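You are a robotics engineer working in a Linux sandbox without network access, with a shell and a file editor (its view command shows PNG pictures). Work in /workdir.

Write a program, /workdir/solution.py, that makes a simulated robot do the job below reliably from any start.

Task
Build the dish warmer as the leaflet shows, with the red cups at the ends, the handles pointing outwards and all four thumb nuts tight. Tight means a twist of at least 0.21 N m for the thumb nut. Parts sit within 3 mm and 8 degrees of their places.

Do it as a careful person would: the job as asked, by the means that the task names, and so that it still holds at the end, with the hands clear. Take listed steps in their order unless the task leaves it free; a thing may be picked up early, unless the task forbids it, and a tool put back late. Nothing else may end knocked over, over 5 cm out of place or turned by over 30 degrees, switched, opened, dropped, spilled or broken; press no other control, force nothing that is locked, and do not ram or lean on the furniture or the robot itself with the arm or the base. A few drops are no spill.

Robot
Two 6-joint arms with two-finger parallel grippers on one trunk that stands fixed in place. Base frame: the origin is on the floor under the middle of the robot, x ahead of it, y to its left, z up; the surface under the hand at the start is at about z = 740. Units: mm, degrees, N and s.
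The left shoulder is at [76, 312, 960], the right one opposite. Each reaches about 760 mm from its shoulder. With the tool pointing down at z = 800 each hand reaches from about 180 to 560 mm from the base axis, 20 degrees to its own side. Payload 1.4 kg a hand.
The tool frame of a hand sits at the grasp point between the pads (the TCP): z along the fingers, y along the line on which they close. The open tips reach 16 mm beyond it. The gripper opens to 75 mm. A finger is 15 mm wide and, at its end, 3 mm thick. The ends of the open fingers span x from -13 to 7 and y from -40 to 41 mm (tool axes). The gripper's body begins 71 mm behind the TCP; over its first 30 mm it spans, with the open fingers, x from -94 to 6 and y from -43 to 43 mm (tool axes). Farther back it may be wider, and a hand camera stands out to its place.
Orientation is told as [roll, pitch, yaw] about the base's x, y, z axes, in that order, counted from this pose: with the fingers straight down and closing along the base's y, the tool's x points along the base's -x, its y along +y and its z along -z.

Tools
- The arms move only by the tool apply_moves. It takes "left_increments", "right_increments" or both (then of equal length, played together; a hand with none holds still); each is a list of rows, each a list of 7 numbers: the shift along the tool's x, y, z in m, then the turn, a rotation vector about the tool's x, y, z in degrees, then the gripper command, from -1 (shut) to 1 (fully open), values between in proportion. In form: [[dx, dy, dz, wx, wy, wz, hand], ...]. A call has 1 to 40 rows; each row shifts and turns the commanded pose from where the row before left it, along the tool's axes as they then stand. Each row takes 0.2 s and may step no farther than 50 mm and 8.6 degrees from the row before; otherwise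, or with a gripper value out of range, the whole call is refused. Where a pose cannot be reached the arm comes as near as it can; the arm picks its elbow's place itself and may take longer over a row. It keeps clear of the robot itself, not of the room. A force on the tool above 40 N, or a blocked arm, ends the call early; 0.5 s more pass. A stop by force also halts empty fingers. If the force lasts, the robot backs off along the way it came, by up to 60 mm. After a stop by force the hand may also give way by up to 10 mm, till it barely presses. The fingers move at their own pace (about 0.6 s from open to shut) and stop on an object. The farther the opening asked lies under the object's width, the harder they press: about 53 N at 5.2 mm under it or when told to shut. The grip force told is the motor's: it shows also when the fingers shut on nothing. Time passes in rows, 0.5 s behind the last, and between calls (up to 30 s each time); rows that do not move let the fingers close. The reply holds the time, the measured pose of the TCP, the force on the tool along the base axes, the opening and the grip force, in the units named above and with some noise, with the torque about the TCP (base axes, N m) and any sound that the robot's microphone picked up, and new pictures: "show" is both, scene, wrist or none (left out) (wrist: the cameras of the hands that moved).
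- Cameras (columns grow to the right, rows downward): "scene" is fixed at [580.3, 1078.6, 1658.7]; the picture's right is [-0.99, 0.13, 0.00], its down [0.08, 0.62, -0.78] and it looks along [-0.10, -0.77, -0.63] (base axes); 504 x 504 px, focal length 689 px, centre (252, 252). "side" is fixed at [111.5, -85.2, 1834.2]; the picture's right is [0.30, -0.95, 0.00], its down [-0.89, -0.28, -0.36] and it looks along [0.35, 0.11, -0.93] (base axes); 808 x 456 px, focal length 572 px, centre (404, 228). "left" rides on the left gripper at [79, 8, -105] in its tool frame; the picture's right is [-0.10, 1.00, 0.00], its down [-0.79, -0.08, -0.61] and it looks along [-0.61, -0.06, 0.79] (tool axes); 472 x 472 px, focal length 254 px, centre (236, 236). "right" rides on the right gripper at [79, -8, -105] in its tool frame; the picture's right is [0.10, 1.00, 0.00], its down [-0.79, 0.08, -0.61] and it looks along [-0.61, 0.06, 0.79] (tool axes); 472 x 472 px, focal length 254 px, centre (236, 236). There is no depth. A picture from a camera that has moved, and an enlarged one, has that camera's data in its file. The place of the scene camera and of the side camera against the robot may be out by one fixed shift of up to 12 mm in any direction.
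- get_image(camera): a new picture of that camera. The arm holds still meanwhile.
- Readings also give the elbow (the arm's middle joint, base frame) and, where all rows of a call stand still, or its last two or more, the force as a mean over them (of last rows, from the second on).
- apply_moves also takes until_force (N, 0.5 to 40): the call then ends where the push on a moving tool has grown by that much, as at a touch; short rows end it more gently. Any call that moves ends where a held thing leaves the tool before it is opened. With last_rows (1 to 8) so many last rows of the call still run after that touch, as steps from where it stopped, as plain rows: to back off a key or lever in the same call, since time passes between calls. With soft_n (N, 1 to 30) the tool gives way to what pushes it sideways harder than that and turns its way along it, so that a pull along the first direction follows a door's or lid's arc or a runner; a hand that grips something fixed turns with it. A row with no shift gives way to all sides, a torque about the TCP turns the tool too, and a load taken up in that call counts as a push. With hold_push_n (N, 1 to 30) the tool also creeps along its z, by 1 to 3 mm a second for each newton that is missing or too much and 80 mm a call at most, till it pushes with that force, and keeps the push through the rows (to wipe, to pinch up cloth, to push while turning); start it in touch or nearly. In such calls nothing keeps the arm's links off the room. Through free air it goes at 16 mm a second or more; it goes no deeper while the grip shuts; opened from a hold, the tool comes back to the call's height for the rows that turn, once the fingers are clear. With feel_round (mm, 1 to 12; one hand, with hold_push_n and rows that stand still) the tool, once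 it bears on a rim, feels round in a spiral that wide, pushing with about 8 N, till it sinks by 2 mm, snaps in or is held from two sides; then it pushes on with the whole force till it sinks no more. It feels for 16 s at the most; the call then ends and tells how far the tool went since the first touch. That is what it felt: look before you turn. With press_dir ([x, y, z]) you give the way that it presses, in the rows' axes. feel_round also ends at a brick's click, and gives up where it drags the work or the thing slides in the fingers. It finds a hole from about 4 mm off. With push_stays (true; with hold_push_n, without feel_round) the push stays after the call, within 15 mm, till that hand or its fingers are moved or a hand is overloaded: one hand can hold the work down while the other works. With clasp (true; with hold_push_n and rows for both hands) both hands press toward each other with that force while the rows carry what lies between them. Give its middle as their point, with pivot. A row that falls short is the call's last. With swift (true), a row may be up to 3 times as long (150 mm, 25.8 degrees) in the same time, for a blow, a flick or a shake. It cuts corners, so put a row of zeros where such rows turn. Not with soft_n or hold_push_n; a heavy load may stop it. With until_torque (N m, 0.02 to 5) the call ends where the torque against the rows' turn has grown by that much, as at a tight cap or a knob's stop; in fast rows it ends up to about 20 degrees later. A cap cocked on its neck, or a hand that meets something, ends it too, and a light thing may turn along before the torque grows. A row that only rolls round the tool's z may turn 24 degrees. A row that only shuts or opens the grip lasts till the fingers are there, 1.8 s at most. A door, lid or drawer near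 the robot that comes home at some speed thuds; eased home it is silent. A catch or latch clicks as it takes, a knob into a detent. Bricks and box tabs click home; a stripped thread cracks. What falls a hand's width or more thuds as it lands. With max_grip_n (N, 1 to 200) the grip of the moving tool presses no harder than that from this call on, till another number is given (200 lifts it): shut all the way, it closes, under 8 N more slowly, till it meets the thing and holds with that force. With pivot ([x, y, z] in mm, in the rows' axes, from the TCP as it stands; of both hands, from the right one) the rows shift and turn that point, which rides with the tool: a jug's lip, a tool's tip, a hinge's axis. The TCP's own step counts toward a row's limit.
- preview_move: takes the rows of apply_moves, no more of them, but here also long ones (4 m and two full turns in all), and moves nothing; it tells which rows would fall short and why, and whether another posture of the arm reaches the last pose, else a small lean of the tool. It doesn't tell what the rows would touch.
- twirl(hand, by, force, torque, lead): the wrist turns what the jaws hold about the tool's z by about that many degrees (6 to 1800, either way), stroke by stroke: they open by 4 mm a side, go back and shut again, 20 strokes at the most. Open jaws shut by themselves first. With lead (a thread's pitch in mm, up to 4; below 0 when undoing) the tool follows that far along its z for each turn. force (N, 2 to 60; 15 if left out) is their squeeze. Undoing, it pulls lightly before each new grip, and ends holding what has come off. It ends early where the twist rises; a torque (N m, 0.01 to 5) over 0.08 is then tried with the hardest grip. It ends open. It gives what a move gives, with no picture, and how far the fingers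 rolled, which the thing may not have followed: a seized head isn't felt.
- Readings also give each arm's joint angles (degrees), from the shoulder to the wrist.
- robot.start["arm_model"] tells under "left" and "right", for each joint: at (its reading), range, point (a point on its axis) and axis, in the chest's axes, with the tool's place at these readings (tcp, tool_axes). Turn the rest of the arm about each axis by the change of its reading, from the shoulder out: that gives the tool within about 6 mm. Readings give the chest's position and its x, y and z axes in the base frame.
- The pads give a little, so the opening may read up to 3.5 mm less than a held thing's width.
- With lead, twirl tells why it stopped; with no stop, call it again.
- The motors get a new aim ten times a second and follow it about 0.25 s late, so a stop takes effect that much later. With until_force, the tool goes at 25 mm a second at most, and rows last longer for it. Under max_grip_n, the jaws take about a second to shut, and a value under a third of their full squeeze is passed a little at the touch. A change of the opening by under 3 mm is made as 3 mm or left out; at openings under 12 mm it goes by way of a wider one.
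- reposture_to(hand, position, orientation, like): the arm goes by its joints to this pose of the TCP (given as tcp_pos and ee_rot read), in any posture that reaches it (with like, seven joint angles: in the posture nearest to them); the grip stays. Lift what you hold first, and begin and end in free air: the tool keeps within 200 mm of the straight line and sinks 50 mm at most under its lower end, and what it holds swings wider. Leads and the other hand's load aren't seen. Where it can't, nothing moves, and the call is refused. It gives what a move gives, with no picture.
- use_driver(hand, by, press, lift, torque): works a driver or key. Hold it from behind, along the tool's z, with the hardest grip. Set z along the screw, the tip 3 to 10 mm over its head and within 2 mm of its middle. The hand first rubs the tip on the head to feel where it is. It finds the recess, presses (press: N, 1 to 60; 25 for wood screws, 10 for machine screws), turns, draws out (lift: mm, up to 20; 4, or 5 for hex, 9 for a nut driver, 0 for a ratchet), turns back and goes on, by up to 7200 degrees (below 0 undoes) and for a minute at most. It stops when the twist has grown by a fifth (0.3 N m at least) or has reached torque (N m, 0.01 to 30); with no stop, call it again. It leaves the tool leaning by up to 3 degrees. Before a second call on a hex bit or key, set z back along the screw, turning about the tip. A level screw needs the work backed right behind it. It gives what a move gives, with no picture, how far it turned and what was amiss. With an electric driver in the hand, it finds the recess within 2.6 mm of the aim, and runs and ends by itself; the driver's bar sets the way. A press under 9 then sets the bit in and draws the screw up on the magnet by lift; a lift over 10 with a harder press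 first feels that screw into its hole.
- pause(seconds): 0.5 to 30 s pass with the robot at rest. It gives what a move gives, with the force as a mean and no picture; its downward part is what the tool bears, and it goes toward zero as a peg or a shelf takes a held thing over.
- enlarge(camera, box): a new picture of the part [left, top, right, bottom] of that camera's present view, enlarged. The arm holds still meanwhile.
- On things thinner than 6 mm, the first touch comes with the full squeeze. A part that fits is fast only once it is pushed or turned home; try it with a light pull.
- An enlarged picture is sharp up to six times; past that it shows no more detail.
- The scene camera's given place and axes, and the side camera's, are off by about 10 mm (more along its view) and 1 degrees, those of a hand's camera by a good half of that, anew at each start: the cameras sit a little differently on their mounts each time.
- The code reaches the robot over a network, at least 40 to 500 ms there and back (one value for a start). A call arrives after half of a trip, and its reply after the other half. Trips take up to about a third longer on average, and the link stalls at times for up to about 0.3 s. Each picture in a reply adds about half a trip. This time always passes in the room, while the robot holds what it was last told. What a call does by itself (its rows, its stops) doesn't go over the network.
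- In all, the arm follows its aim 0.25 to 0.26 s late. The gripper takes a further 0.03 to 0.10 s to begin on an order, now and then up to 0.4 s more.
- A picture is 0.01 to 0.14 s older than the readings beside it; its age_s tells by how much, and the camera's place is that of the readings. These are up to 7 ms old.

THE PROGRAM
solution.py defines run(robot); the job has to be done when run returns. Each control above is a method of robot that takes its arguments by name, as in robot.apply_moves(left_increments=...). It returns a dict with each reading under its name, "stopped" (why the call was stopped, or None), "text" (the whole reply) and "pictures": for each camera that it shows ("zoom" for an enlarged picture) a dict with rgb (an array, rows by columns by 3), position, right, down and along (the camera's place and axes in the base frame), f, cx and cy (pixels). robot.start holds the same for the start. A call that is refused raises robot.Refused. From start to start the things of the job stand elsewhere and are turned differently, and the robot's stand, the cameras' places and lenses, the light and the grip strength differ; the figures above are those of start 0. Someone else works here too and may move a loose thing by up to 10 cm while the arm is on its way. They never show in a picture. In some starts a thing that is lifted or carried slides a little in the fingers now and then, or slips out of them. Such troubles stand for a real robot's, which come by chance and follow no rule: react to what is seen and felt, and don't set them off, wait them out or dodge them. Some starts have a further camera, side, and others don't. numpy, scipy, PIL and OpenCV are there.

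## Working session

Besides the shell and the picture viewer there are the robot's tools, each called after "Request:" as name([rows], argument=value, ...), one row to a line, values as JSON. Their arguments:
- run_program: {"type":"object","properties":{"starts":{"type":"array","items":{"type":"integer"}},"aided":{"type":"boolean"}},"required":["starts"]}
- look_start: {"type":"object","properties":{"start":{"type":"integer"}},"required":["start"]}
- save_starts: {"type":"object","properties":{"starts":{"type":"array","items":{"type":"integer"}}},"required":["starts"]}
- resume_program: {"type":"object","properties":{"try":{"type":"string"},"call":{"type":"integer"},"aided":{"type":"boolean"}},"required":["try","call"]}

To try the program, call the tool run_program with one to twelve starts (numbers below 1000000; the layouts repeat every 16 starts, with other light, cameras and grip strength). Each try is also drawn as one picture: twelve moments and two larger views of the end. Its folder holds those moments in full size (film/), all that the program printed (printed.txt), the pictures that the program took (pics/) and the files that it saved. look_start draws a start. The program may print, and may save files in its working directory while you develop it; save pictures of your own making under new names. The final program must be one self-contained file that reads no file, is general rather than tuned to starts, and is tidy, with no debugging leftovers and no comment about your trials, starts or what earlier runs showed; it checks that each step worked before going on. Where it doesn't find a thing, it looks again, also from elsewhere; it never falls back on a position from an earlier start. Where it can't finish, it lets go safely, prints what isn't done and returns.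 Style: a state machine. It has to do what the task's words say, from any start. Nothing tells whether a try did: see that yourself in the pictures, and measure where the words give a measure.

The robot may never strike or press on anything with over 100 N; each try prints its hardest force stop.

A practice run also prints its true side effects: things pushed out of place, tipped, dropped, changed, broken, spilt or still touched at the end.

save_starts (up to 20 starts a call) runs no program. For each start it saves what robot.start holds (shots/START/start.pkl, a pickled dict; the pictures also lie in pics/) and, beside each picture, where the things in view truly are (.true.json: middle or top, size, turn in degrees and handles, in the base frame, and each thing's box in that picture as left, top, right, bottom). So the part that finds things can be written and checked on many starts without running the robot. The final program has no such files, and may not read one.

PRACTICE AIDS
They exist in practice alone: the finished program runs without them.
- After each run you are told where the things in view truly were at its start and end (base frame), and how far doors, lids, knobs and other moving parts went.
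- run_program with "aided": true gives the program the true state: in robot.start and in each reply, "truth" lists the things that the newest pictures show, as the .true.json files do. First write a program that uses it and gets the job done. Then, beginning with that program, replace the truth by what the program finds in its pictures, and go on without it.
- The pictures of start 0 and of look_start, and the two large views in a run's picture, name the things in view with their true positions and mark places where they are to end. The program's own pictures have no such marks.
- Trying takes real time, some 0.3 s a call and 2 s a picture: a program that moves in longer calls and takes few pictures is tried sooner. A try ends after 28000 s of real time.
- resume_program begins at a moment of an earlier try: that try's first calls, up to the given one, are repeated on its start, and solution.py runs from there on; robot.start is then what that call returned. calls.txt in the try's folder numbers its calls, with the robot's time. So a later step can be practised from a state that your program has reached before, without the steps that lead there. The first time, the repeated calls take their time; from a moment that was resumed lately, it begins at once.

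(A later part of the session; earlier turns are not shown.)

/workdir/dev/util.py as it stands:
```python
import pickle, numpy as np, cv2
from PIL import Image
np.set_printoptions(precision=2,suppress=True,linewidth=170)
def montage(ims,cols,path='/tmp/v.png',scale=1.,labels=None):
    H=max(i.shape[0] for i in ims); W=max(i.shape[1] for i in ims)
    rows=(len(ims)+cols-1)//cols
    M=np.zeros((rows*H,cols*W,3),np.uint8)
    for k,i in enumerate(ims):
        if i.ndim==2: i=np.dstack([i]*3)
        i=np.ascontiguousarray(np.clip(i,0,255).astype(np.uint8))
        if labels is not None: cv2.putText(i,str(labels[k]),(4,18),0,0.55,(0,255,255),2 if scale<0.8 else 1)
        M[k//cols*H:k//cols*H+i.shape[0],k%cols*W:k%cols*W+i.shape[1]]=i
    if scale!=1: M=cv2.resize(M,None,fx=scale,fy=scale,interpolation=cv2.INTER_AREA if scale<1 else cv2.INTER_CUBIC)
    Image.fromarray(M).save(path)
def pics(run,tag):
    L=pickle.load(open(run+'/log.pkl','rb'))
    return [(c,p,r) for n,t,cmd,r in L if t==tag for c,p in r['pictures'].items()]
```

Request:
run_program(starts=[0,3], aided=true)

```text
start 0: the program ran to its end; ended at 51 s after 32 calls; force stops 0; side effects: none; picture: runs/005_start0/film.png
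truly, at the start (base frame, mm): warmer base middle [407.0, 44.0, 792.0], turned -9.0 degrees; top grid middle [653.0, 0.0, 746.0], turned -90.0 degrees; candle cup middle [464.0, 370.0, 758.0], turned -90.0 degrees; tea light middle [536.0, 440.0, 756.0], turned -90.0 degrees; candle cup middle [464.0, 440.0, 758.0], turned -90.0 degrees; tea light middle [569.0, 370.0, 756.0], turned -145.0 degrees; candle cup middle [415.0, 232.0, 754.0], turned -157.0 degrees; tea light middle [574.0, 285.0, 756.0], turned 91.0 degrees; candle cup middle [386.0, 304.0, 750.0], turned -173.0 degrees; tea light middle [536.0, 230.0, 756.0], turned -90.0 degrees; china pillar middle [584.0, 468.0, 775.0], turned -62.0 degrees; china pillar middle [663.0, 387.0, 749.0], turned -93.0 degrees; china pillar middle [644.0, 345.0, 767.0], turned 155.0 degrees; china pillar middle [656.0, 210.0, 749.0], turned -88.0 degrees; wooden handle middle [547.0, -238.0, 756.0], turned -88.0 degrees; wooden handle middle [561.0, -345.0, 756.0], turned 73.0 degrees
truly, at the end (base frame, mm): warmer base middle [407.0, 44.0, 792.0], turned -9.0 degrees; top grid middle [653.0, 0.0, 746.0], turned -90.0 degrees; candle cup middle [464.0, 370.0, 758.0], turned -90.0 degrees; tea light middle [536.0, 440.0, 756.0], turned -90.0 degrees; candle cup middle [464.0, 440.0, 758.0], turned -90.0 degrees; tea light middle [569.0, 370.0, 756.0], turned -145.0 degrees; candle cup middle [415.0, 232.0, 754.0], turned -157.0 degrees; tea light middle [574.0, 285.0, 756.0], turned 91.0 degrees; candle cup middle [386.0, 304.0, 750.0], turned -173.0 degrees; tea light middle [536.0, 230.0, 756.0], turned -90.0 degrees; china pillar middle [584.0, 468.0, 775.0], turned -62.0 degrees; china pillar middle [663.0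, 387.0, 749.0], turned -93.0 degrees; china pillar middle [644.0, 345.0, 767.0], turned 155.0 degrees; china pillar middle [656.0, 210.0, 749.0], turned -88.0 degrees; wooden handle middle [547.0, -238.0, 756.0], turned -88.0 degrees; wooden handle middle [561.0, -345.0, 756.0], turned 73.0 degrees

start 3: the program ran to its end; ended at 92 s after 65 calls; force stops 0; side effects: none; picture: runs/005_start3/film.png
truly, at the start (base frame, mm): warmer base middle [462.0, 48.0, 792.0], turned -106.0 degrees; top grid middle [656.0, 68.0, 746.0], turned -88.0 degrees; candle cup middle [363.0, 343.0, 750.0], turned 104.0 degrees; tea light middle [527.0, 522.0, 756.0], turned -84.0 degrees; candle cup middle [464.0, 490.0, 758.0], turned -90.0 degrees; tea light middle [536.0, 420.0, 756.0], turned -90.0 degrees; candle cup middle [436.0, 285.0, 758.0], turned -88.0 degrees; tea light middle [536.0, 350.0, 756.0], turned -90.0 degrees; candle cup middle [464.0, 350.0, 758.0], turned -90.0 degrees; tea light middle [644.0, 370.0, 748.0], turned 81.0 degrees; china pillar middle [632.0, 532.0, 767.0], turned 92.0 degrees; china pillar middle [602.0, 455.0, 775.0], turned 103.0 degrees; china pillar middle [642.0, 281.0, 767.0], turned 85.0 degrees; china pillar middle [596.0, 374.0, 775.0], turned 115.0 degrees; wooden handle middle [558.0, -185.0, 756.0], turned -90.0 degrees; wooden handle middle [558.0, -278.0, 756.0], turned -90.0 degrees
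truly, at the end (base frame, mm): warmer base middle [399.0, 39.0, 792.0], turned -123.0 degrees; top grid middle [656.0, 68.0, 746.0], turned -88.0 degrees; candle cup middle [363.0, 343.0, 750.0], turned 104.0 degrees; tea light middle [527.0, 522.0, 756.0], turned -84.0 degrees; candle cup middle [464.0, 490.0, 758.0], turned -90.0 degrees; tea light middle [536.0, 420.0, 756.0], turned -90.0 degrees; candle cup middle [436.0, 285.0, 758.0], turned -88.0 degrees; tea light middle [536.0, 350.0, 756.0], turned -90.0 degrees; candle cup middle [464.0, 350.0, 758.0], turned -90.0 degrees; tea light middle [644.0, 370.0, 748.0], turned 81.0 degrees; china pillar middle [632.0, 532.0, 767.0], turned 92.0 degrees; china pillar middle [602.0, 455.0, 775.0], turned 103.0 degrees; china pillar middle [642.0, 281.0, 767.0], turned 85.0 degrees; china pillar middle [596.0, 374.0, 775.0], turned 115.0 degrees; wooden handle middle [558.0, -185.0, 756.0], turned -90.0 degrees; wooden handle middle [558.0, -278.0, 756.0], turned -90.0 degrees
```

```bash
cd /workdir && cat runs/005_start0/log.txt; cut -c1-150 runs/005_start3/log.txt | grep -v '^right_\|^left_\|^chest'; cat > /tmp/a.py <<'E'
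import sys; sys.path.insert(0,'dev')
from util import *
P=[p for t in('handle','snuffer','nut','grid','cup','light','pillar') for p in pics('runs/005_start0',t)]+pics('runs/005_start3','snuffer')
montage([p['rgb'] for c,p,r in P][:18],6,'/tmp/v.png',0.7)
P=pics('runs/005_start3','hand')
montage([p['rgb'] for c,p,r in P],4,'/tmp/w.png',0.8)
E
python3 /tmp/a.py
```

```text
no pillar [644.13058482 214.32011383 814.94685212]
rod      t=47.1 rt=2.0 p=[384.2 -78.3 799.2] e=[5.4 0.7 9.2] er=[ 0.  -1.  -0.7] F=[0.8, 0.2, 2.6] w=48.9 q=[34.6, 32.1, 0.0, 105.6, 26.4, 92.0, 5.1] 
rod      t=49.5 rt=2.0 p=[383.3 -75.8 799.3] e=[4.5 3.2 9.3] er=[ 0.6 -0.8 -0.3] F=[-0.1, -1.1, 4.4] w=7.8 q=[34.7, 32.2, 0.0, 105.6, 26.3, 91.2, 4.8]
drag     t=51.4 rt=1.6 p=[381.5 -75.  799.4] e=[22.7  4.   9.4] er=[ 1.6 -3.5 -0. ] F=[7.6, 0.3, 2.7] w=7.8 q=[35.3, 30.1, 0.0, 109.4, 21.9, 92.0, 4.9
drag     t=53.2 rt=2.3 p=[380.  -74.8 799.5] e=[41.2  4.2  9.5] er=[ 2.1 -7.  -1.1] F=[12.4, 0.1, 0.2] w=7.8 q=[36.3, 27.9, 0.0, 113.7, 16.7, 94.3, 6.
drag     t=55.1 rt=2.0 p=[366.8 -71.1 799.5] e=[48.   7.9  9.5] er=[ 2.7 -8.7 -2.3] F=[13.7, 0.5, 1.0] w=7.8 q=[38.3, 25.5, 0.0, 117.9, 13.3, 96.0, 9.
drag     t=56.9 rt=1.8 p=[351.  -65.1 799.5] e=[52.2 13.9  9.5] er=[ 3.8 -9.8 -2.3] F=[14.6, 3.0, -0.1] w=7.8 q=[40.6, 23.2, 0.0, 122.0, 10.2, 96.7, 1
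drag     t=58.8 rt=1.8 p=[331.3 -57.3 799.7] e=[52.5 21.7  9.7] er=[  4.8 -10.3  -2. ] F=[14.3, 4.5, 0.2] w=7.8 q=[43.6, 21.0, 0.0, 125.5, 8.2, 97.5, 
drag     t=60.6 rt=2.2 p=[315.1 -50.7 799.9] e=[56.3 28.3  9.9] er=[  6.2 -11.   -2.4] F=[15.1, 5.8, -0.7] w=7.8 q=[46.3, 19.1, 0.0, 128.7, 5.8, 98.5,
turn     t=62.6 rt=1.7 p=[312.8 -49.9 800. ] e=[54.  29.1 10. ] er=[  6.4 -10.5  -4.6] F=[14.5, 5.8, -1.2] w=7.6 q=[46.5, 18.9, 0.0, 129.0, 5.5, 96.8,
turn     t=64.5 rt=1.6 p=[310.2 -48.1 799.7] e=[51.4 30.9  9.7] er=[ 7.  -9.8 -4.3] F=[12.2, 4.8, -1.0] w=7.8 q=[46.5, 18.8, 0.0, 129.1, 5.3, 93.8, 3.
turn     t=66.3 rt=1.6 p=[306.9 -46.7 799.8] e=[48.1 32.3  9.8] er=[ 7.7 -8.9 -4.2] F=[9.6, 4.3, -0.2] w=7.8 q=[46.5, 18.6, 0.0, 129.3, 5.5, 90.5, -3.
{'name': 'warmer base', 'centre': [421.0, 53.0, 792.0], 'size': [330.0, 130.0, 105.0], 'yaw': -121.0, 'tilt': 0, 'foot_top_z': [740.0, 845.0]}
lift     t=68.2 rt=1.6 p=[302.7 -45.3 800.2] e=[43.9 33.7  4.2] er=[ 8.1 -7.9 -2.9] F=[11.7, 6.5, -5.7] w=7.8 q=[46.6, 18.4, 0.0, 129.3, 6.1, 89.3, -4
lift     t=69.8 rt=1.8 p=[296.2 -45.8 800.6] e=[37.4 33.2 -1.4] er=[ 7.6 -6.7 -2.2] F=[10.5, 7.4, -6.1] w=7.8 q=[47.0, 18.1, 0.0, 129.3, 7.5, 88.6, -4
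lift     t=71.5 rt=1.5 p=[288.8 -50.9 801. ] e=[30.  28.1 -7. ] er=[ 6.3 -5.2 -1.7] F=[8.8, 7.5, -11.1] w=7.6 q=[47.2, 17.6, 0.0, 129.2, 10.0, 88.4, -
lift     t=73.1 rt=1.6 p=[282.2 -56.4 801. ] e=[ 23.4  22.6 -13. ] er=[ 5.  -3.8 -1.5] F=[7.9, 6.8, -10.9] w=7.6 q=[47.3, 17.2, 0.0, 129.2, 12.4, 88.1
{'name': 'warmer base', 'centre': [399.0, 39.0, 792.0], 'size': [330.0, 130.0, 105.0], 'yaw': -123.0, 'tilt': 0, 'foot_top_z': [740.0, 845.0]}
down     t=75.6 rt=2.0 p=[282.3 -55.3 800.4] e=[23.5 23.7 10.4] er=[ 5.2 -3.9 -1.4] F=[6.9, 3.6, 1.6] w=7.6 q=[47.4, 17.4, 0.0, 129.3, 11.9, 88.1, -4.
open     t=77.6 rt=1.2 p=[264.2 -75.  791.6] e=[5.4 4.  1.6] er=[ 1.4 -0.7 -0.9] F=[1.3, -0.3, 0.5] w=48.9 q=[47.5, 17.4, 0.0, 131.1, 15.2, 88.1, -5.2
up       t=79.3 rt=0.9 p=[264.5 -74.7 932.8] e=[ 5.7  4.3 -7.2] er=[ 1.1 -0.5 -0.6] F=[0.5, -1.2, -2.4] w=48.9 q=[47.5, 2.6, 0.0, 112.1, 49.2, 88.1, -
pre      t=81.7 rt=1.7 p=[ 294.6 -296.9  802.1] e=[-5.4  3.1  2.1] er=[0.6 0.8 1.2] F=[-3.8, 1.0, 1.5] w=0.0 q=[0.4, 16.9, 0.0, 129.5, 34.5, 89.4, -0.
touch    t=85.6 rt=2.4 p=[ 305.1 -296.8  755.6] e=[ 5.1  3.2 20.6] er=[ 0.6 -0.6  1. ] F=[0.2, 0.7, 2.1] w=0.0 q=[0.4, 25.8, 0.0, 131.0, 22.7, 89.4, -
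time: 85.6
right joints allow a turn about the tool's z of: [120.0, -120.0]
stopped in row 16 (right hand): the force on the tool changed by as much as was asked; the commanded pose now lies on the row's line, as far along as 
still    t=86.6 rt=0.9 p=[ 305.  -296.8  755.7] e=[ 5.   3.2 20.7] er=[ 0.6 -0.6  1. ] F=[0.5, 0.0, 1.6] w=0.0 q=[0.4, 25.8, 0.0, 131.0, 22.7, 89.4, -
still    t=87.7 rt=0.6 p=[ 305.  -296.7  755.7] e=[ 5.   3.3 20.7] er=[ 0.6 -0.6  1. ] F=[-0.2, -0.1, 0.3] w=0.0 q=[0.4, 25.8, 0.0, 131.0, 22.7, 89.4,
still    t=88.7 rt=0.7 p=[ 305.  -296.7  755.7] e=[ 5.   3.3 20.7] er=[ 0.6 -0.6  1. ] F=[-0.1, 0.3, 0.9] w=0.0 q=[0.4, 25.8, 0.0, 131.0, 22.7, 89.4, 
up40     t=90.1 rt=0.9 p=[ 298.5 -297.   788.9] e=[-1.5  3.  13.9] er=[0.7 0.3 0.9] F=[-1.3, 0.6, -3.1] w=0.0 q=[0.4, 19.3, 0.0, 130.0, 30.9, 89.4, -0
up100    t=92.0 rt=1.0 p=[ 300.9 -297.5  886.9] e=[ 0.9  2.5 11.9] er=[0.6 0.4 0.8] F=[-0.4, 1.2, -2.7] w=0.0 q=[0.2, 7.2, 0.0, 118.7, 54.5, 89.4, -0.
```

View /tmp/v.png

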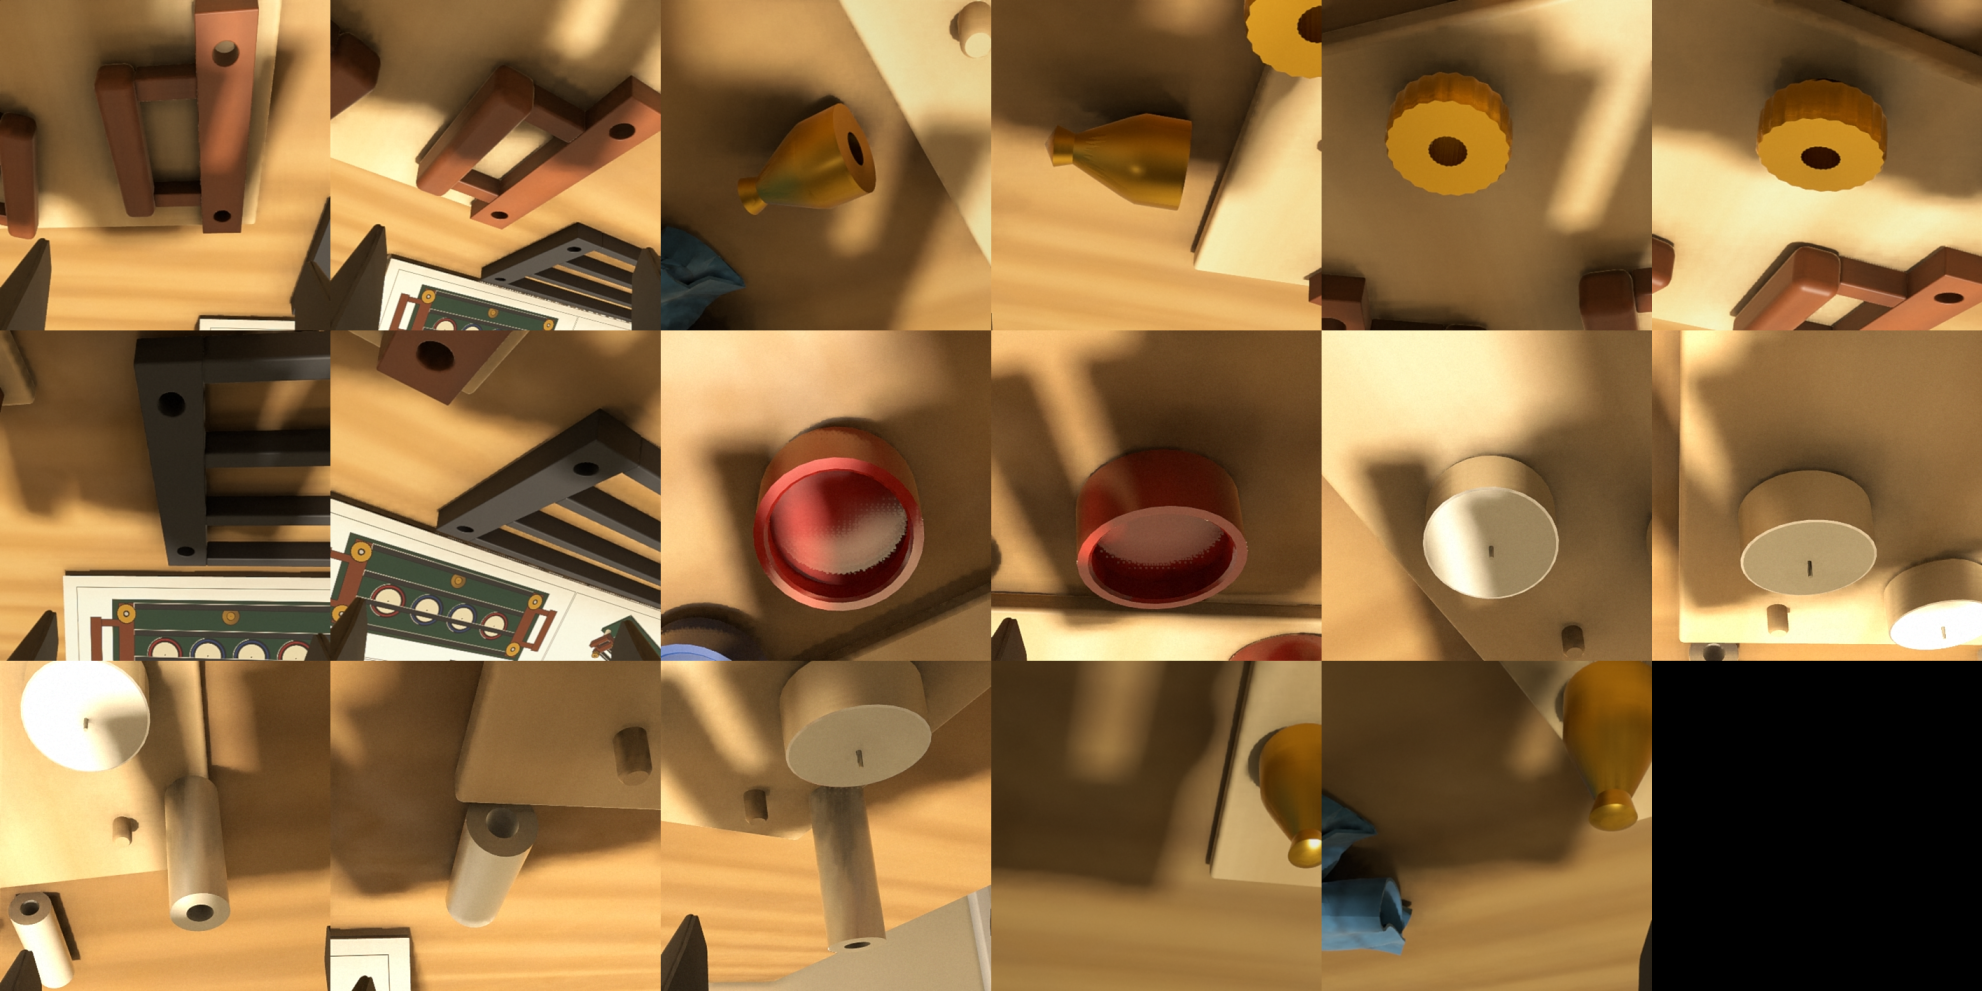

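View /tmp/w.png

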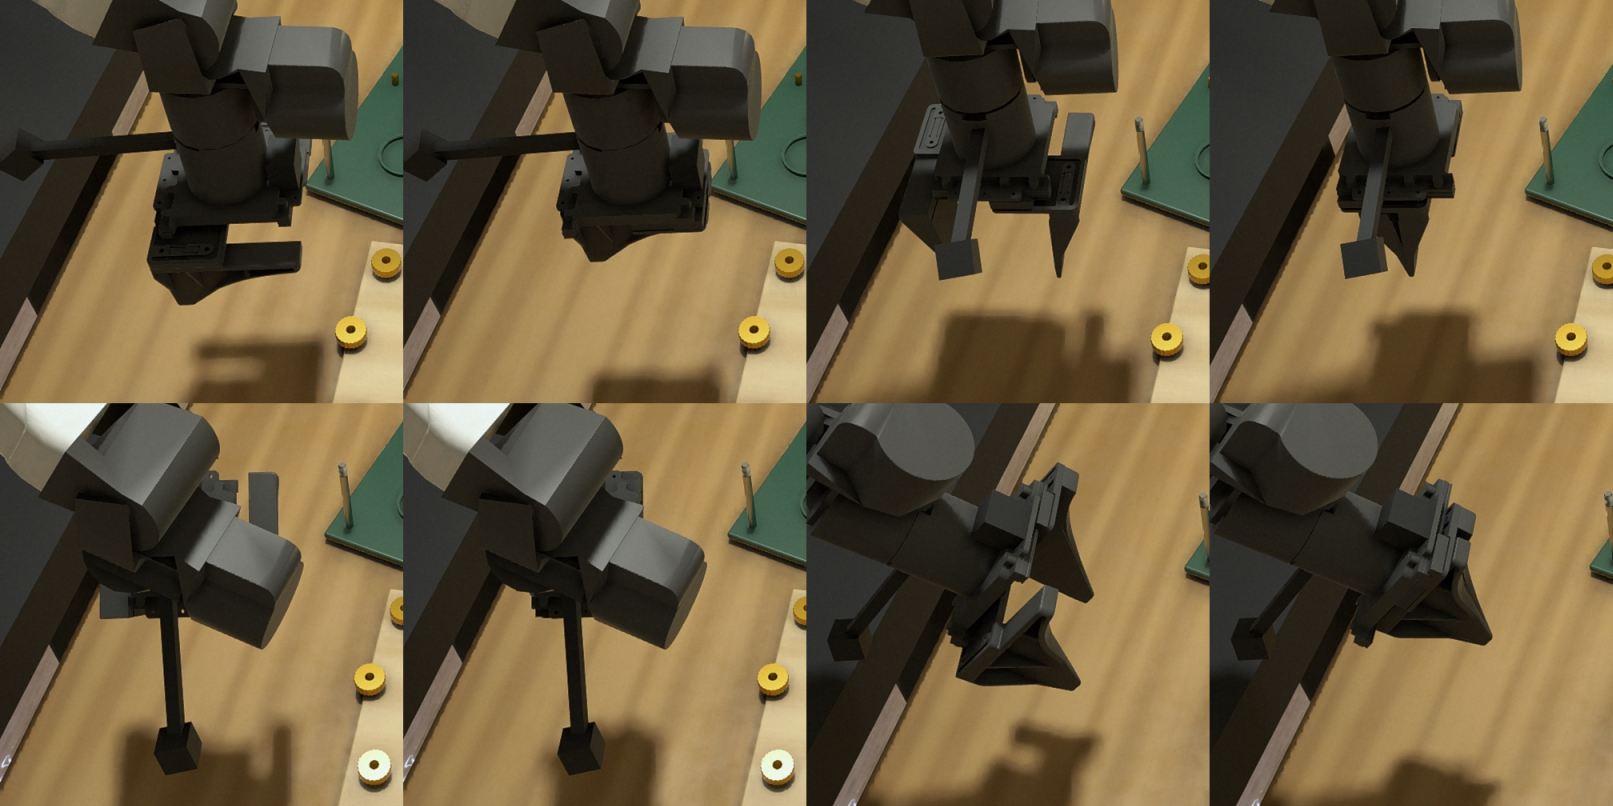

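```bash
cd /workdir
grep stopped runs/005_start3/log.txt; cat > /tmp/a.py <<'E'
import sys; sys.path.insert(0,'dev')
from util import *
P=pics('runs/005_start3','tips')
montage([(p['rgb']/255.)**0.55*255 for c,p,r in [P[k] for k in (0,2,3,6,7)]]+[(pics('runs/005_start3','rod')[1][1]['rgb']/255.)**0.6*255],3,'/tmp/w.png',1)
E
python3 /tmp/a.py
```

```text
touch    t=85.6 rt=2.4 p=[ 305.1 -296.8  755.6] e=[ 5.1  3.2 20.6] er=[ 0.6 -0.6  1. ] F=[0.2, 0.7, 2.1] w=0.0 q=[0.4, 25.8, 0.0, 131.0, 22.7, 89.4, -0.6] stopped in row 16 (right hand): the force on the tool changed by as much as was asked; the commanded pose now lies on the row's line, as far along as the tool got
stopped in row 16 (right hand): the force on the tool changed by as much as was asked; the commanded pose now lies on the row's line, as far along as the tool got
```

View /tmp/w.png

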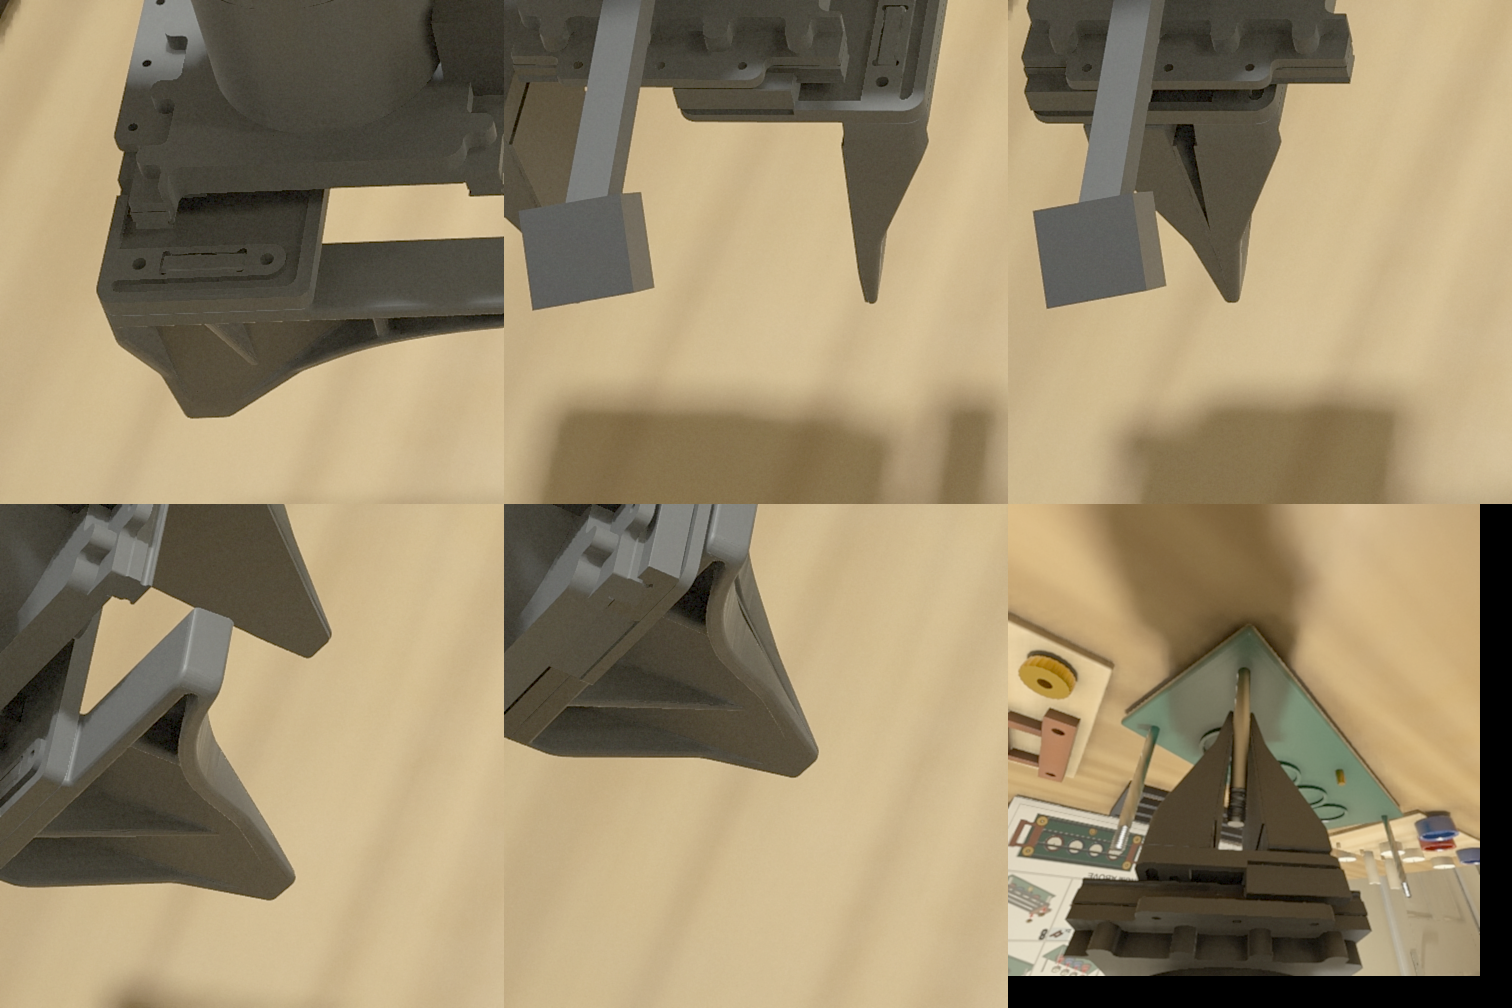

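```bash
cd /workdir; ls; ls dev runs
```

```text
dev
pics
runs
shots
solution.py
start0
dev:
exp_head.py
geo.py
kin0.py
lib0.py
util.py

runs:
002_start0
003_start0
003_start17
003_start34
003_start51
004_start0
004_start12
004_start3
004_start9
005_start0
005_start3
```

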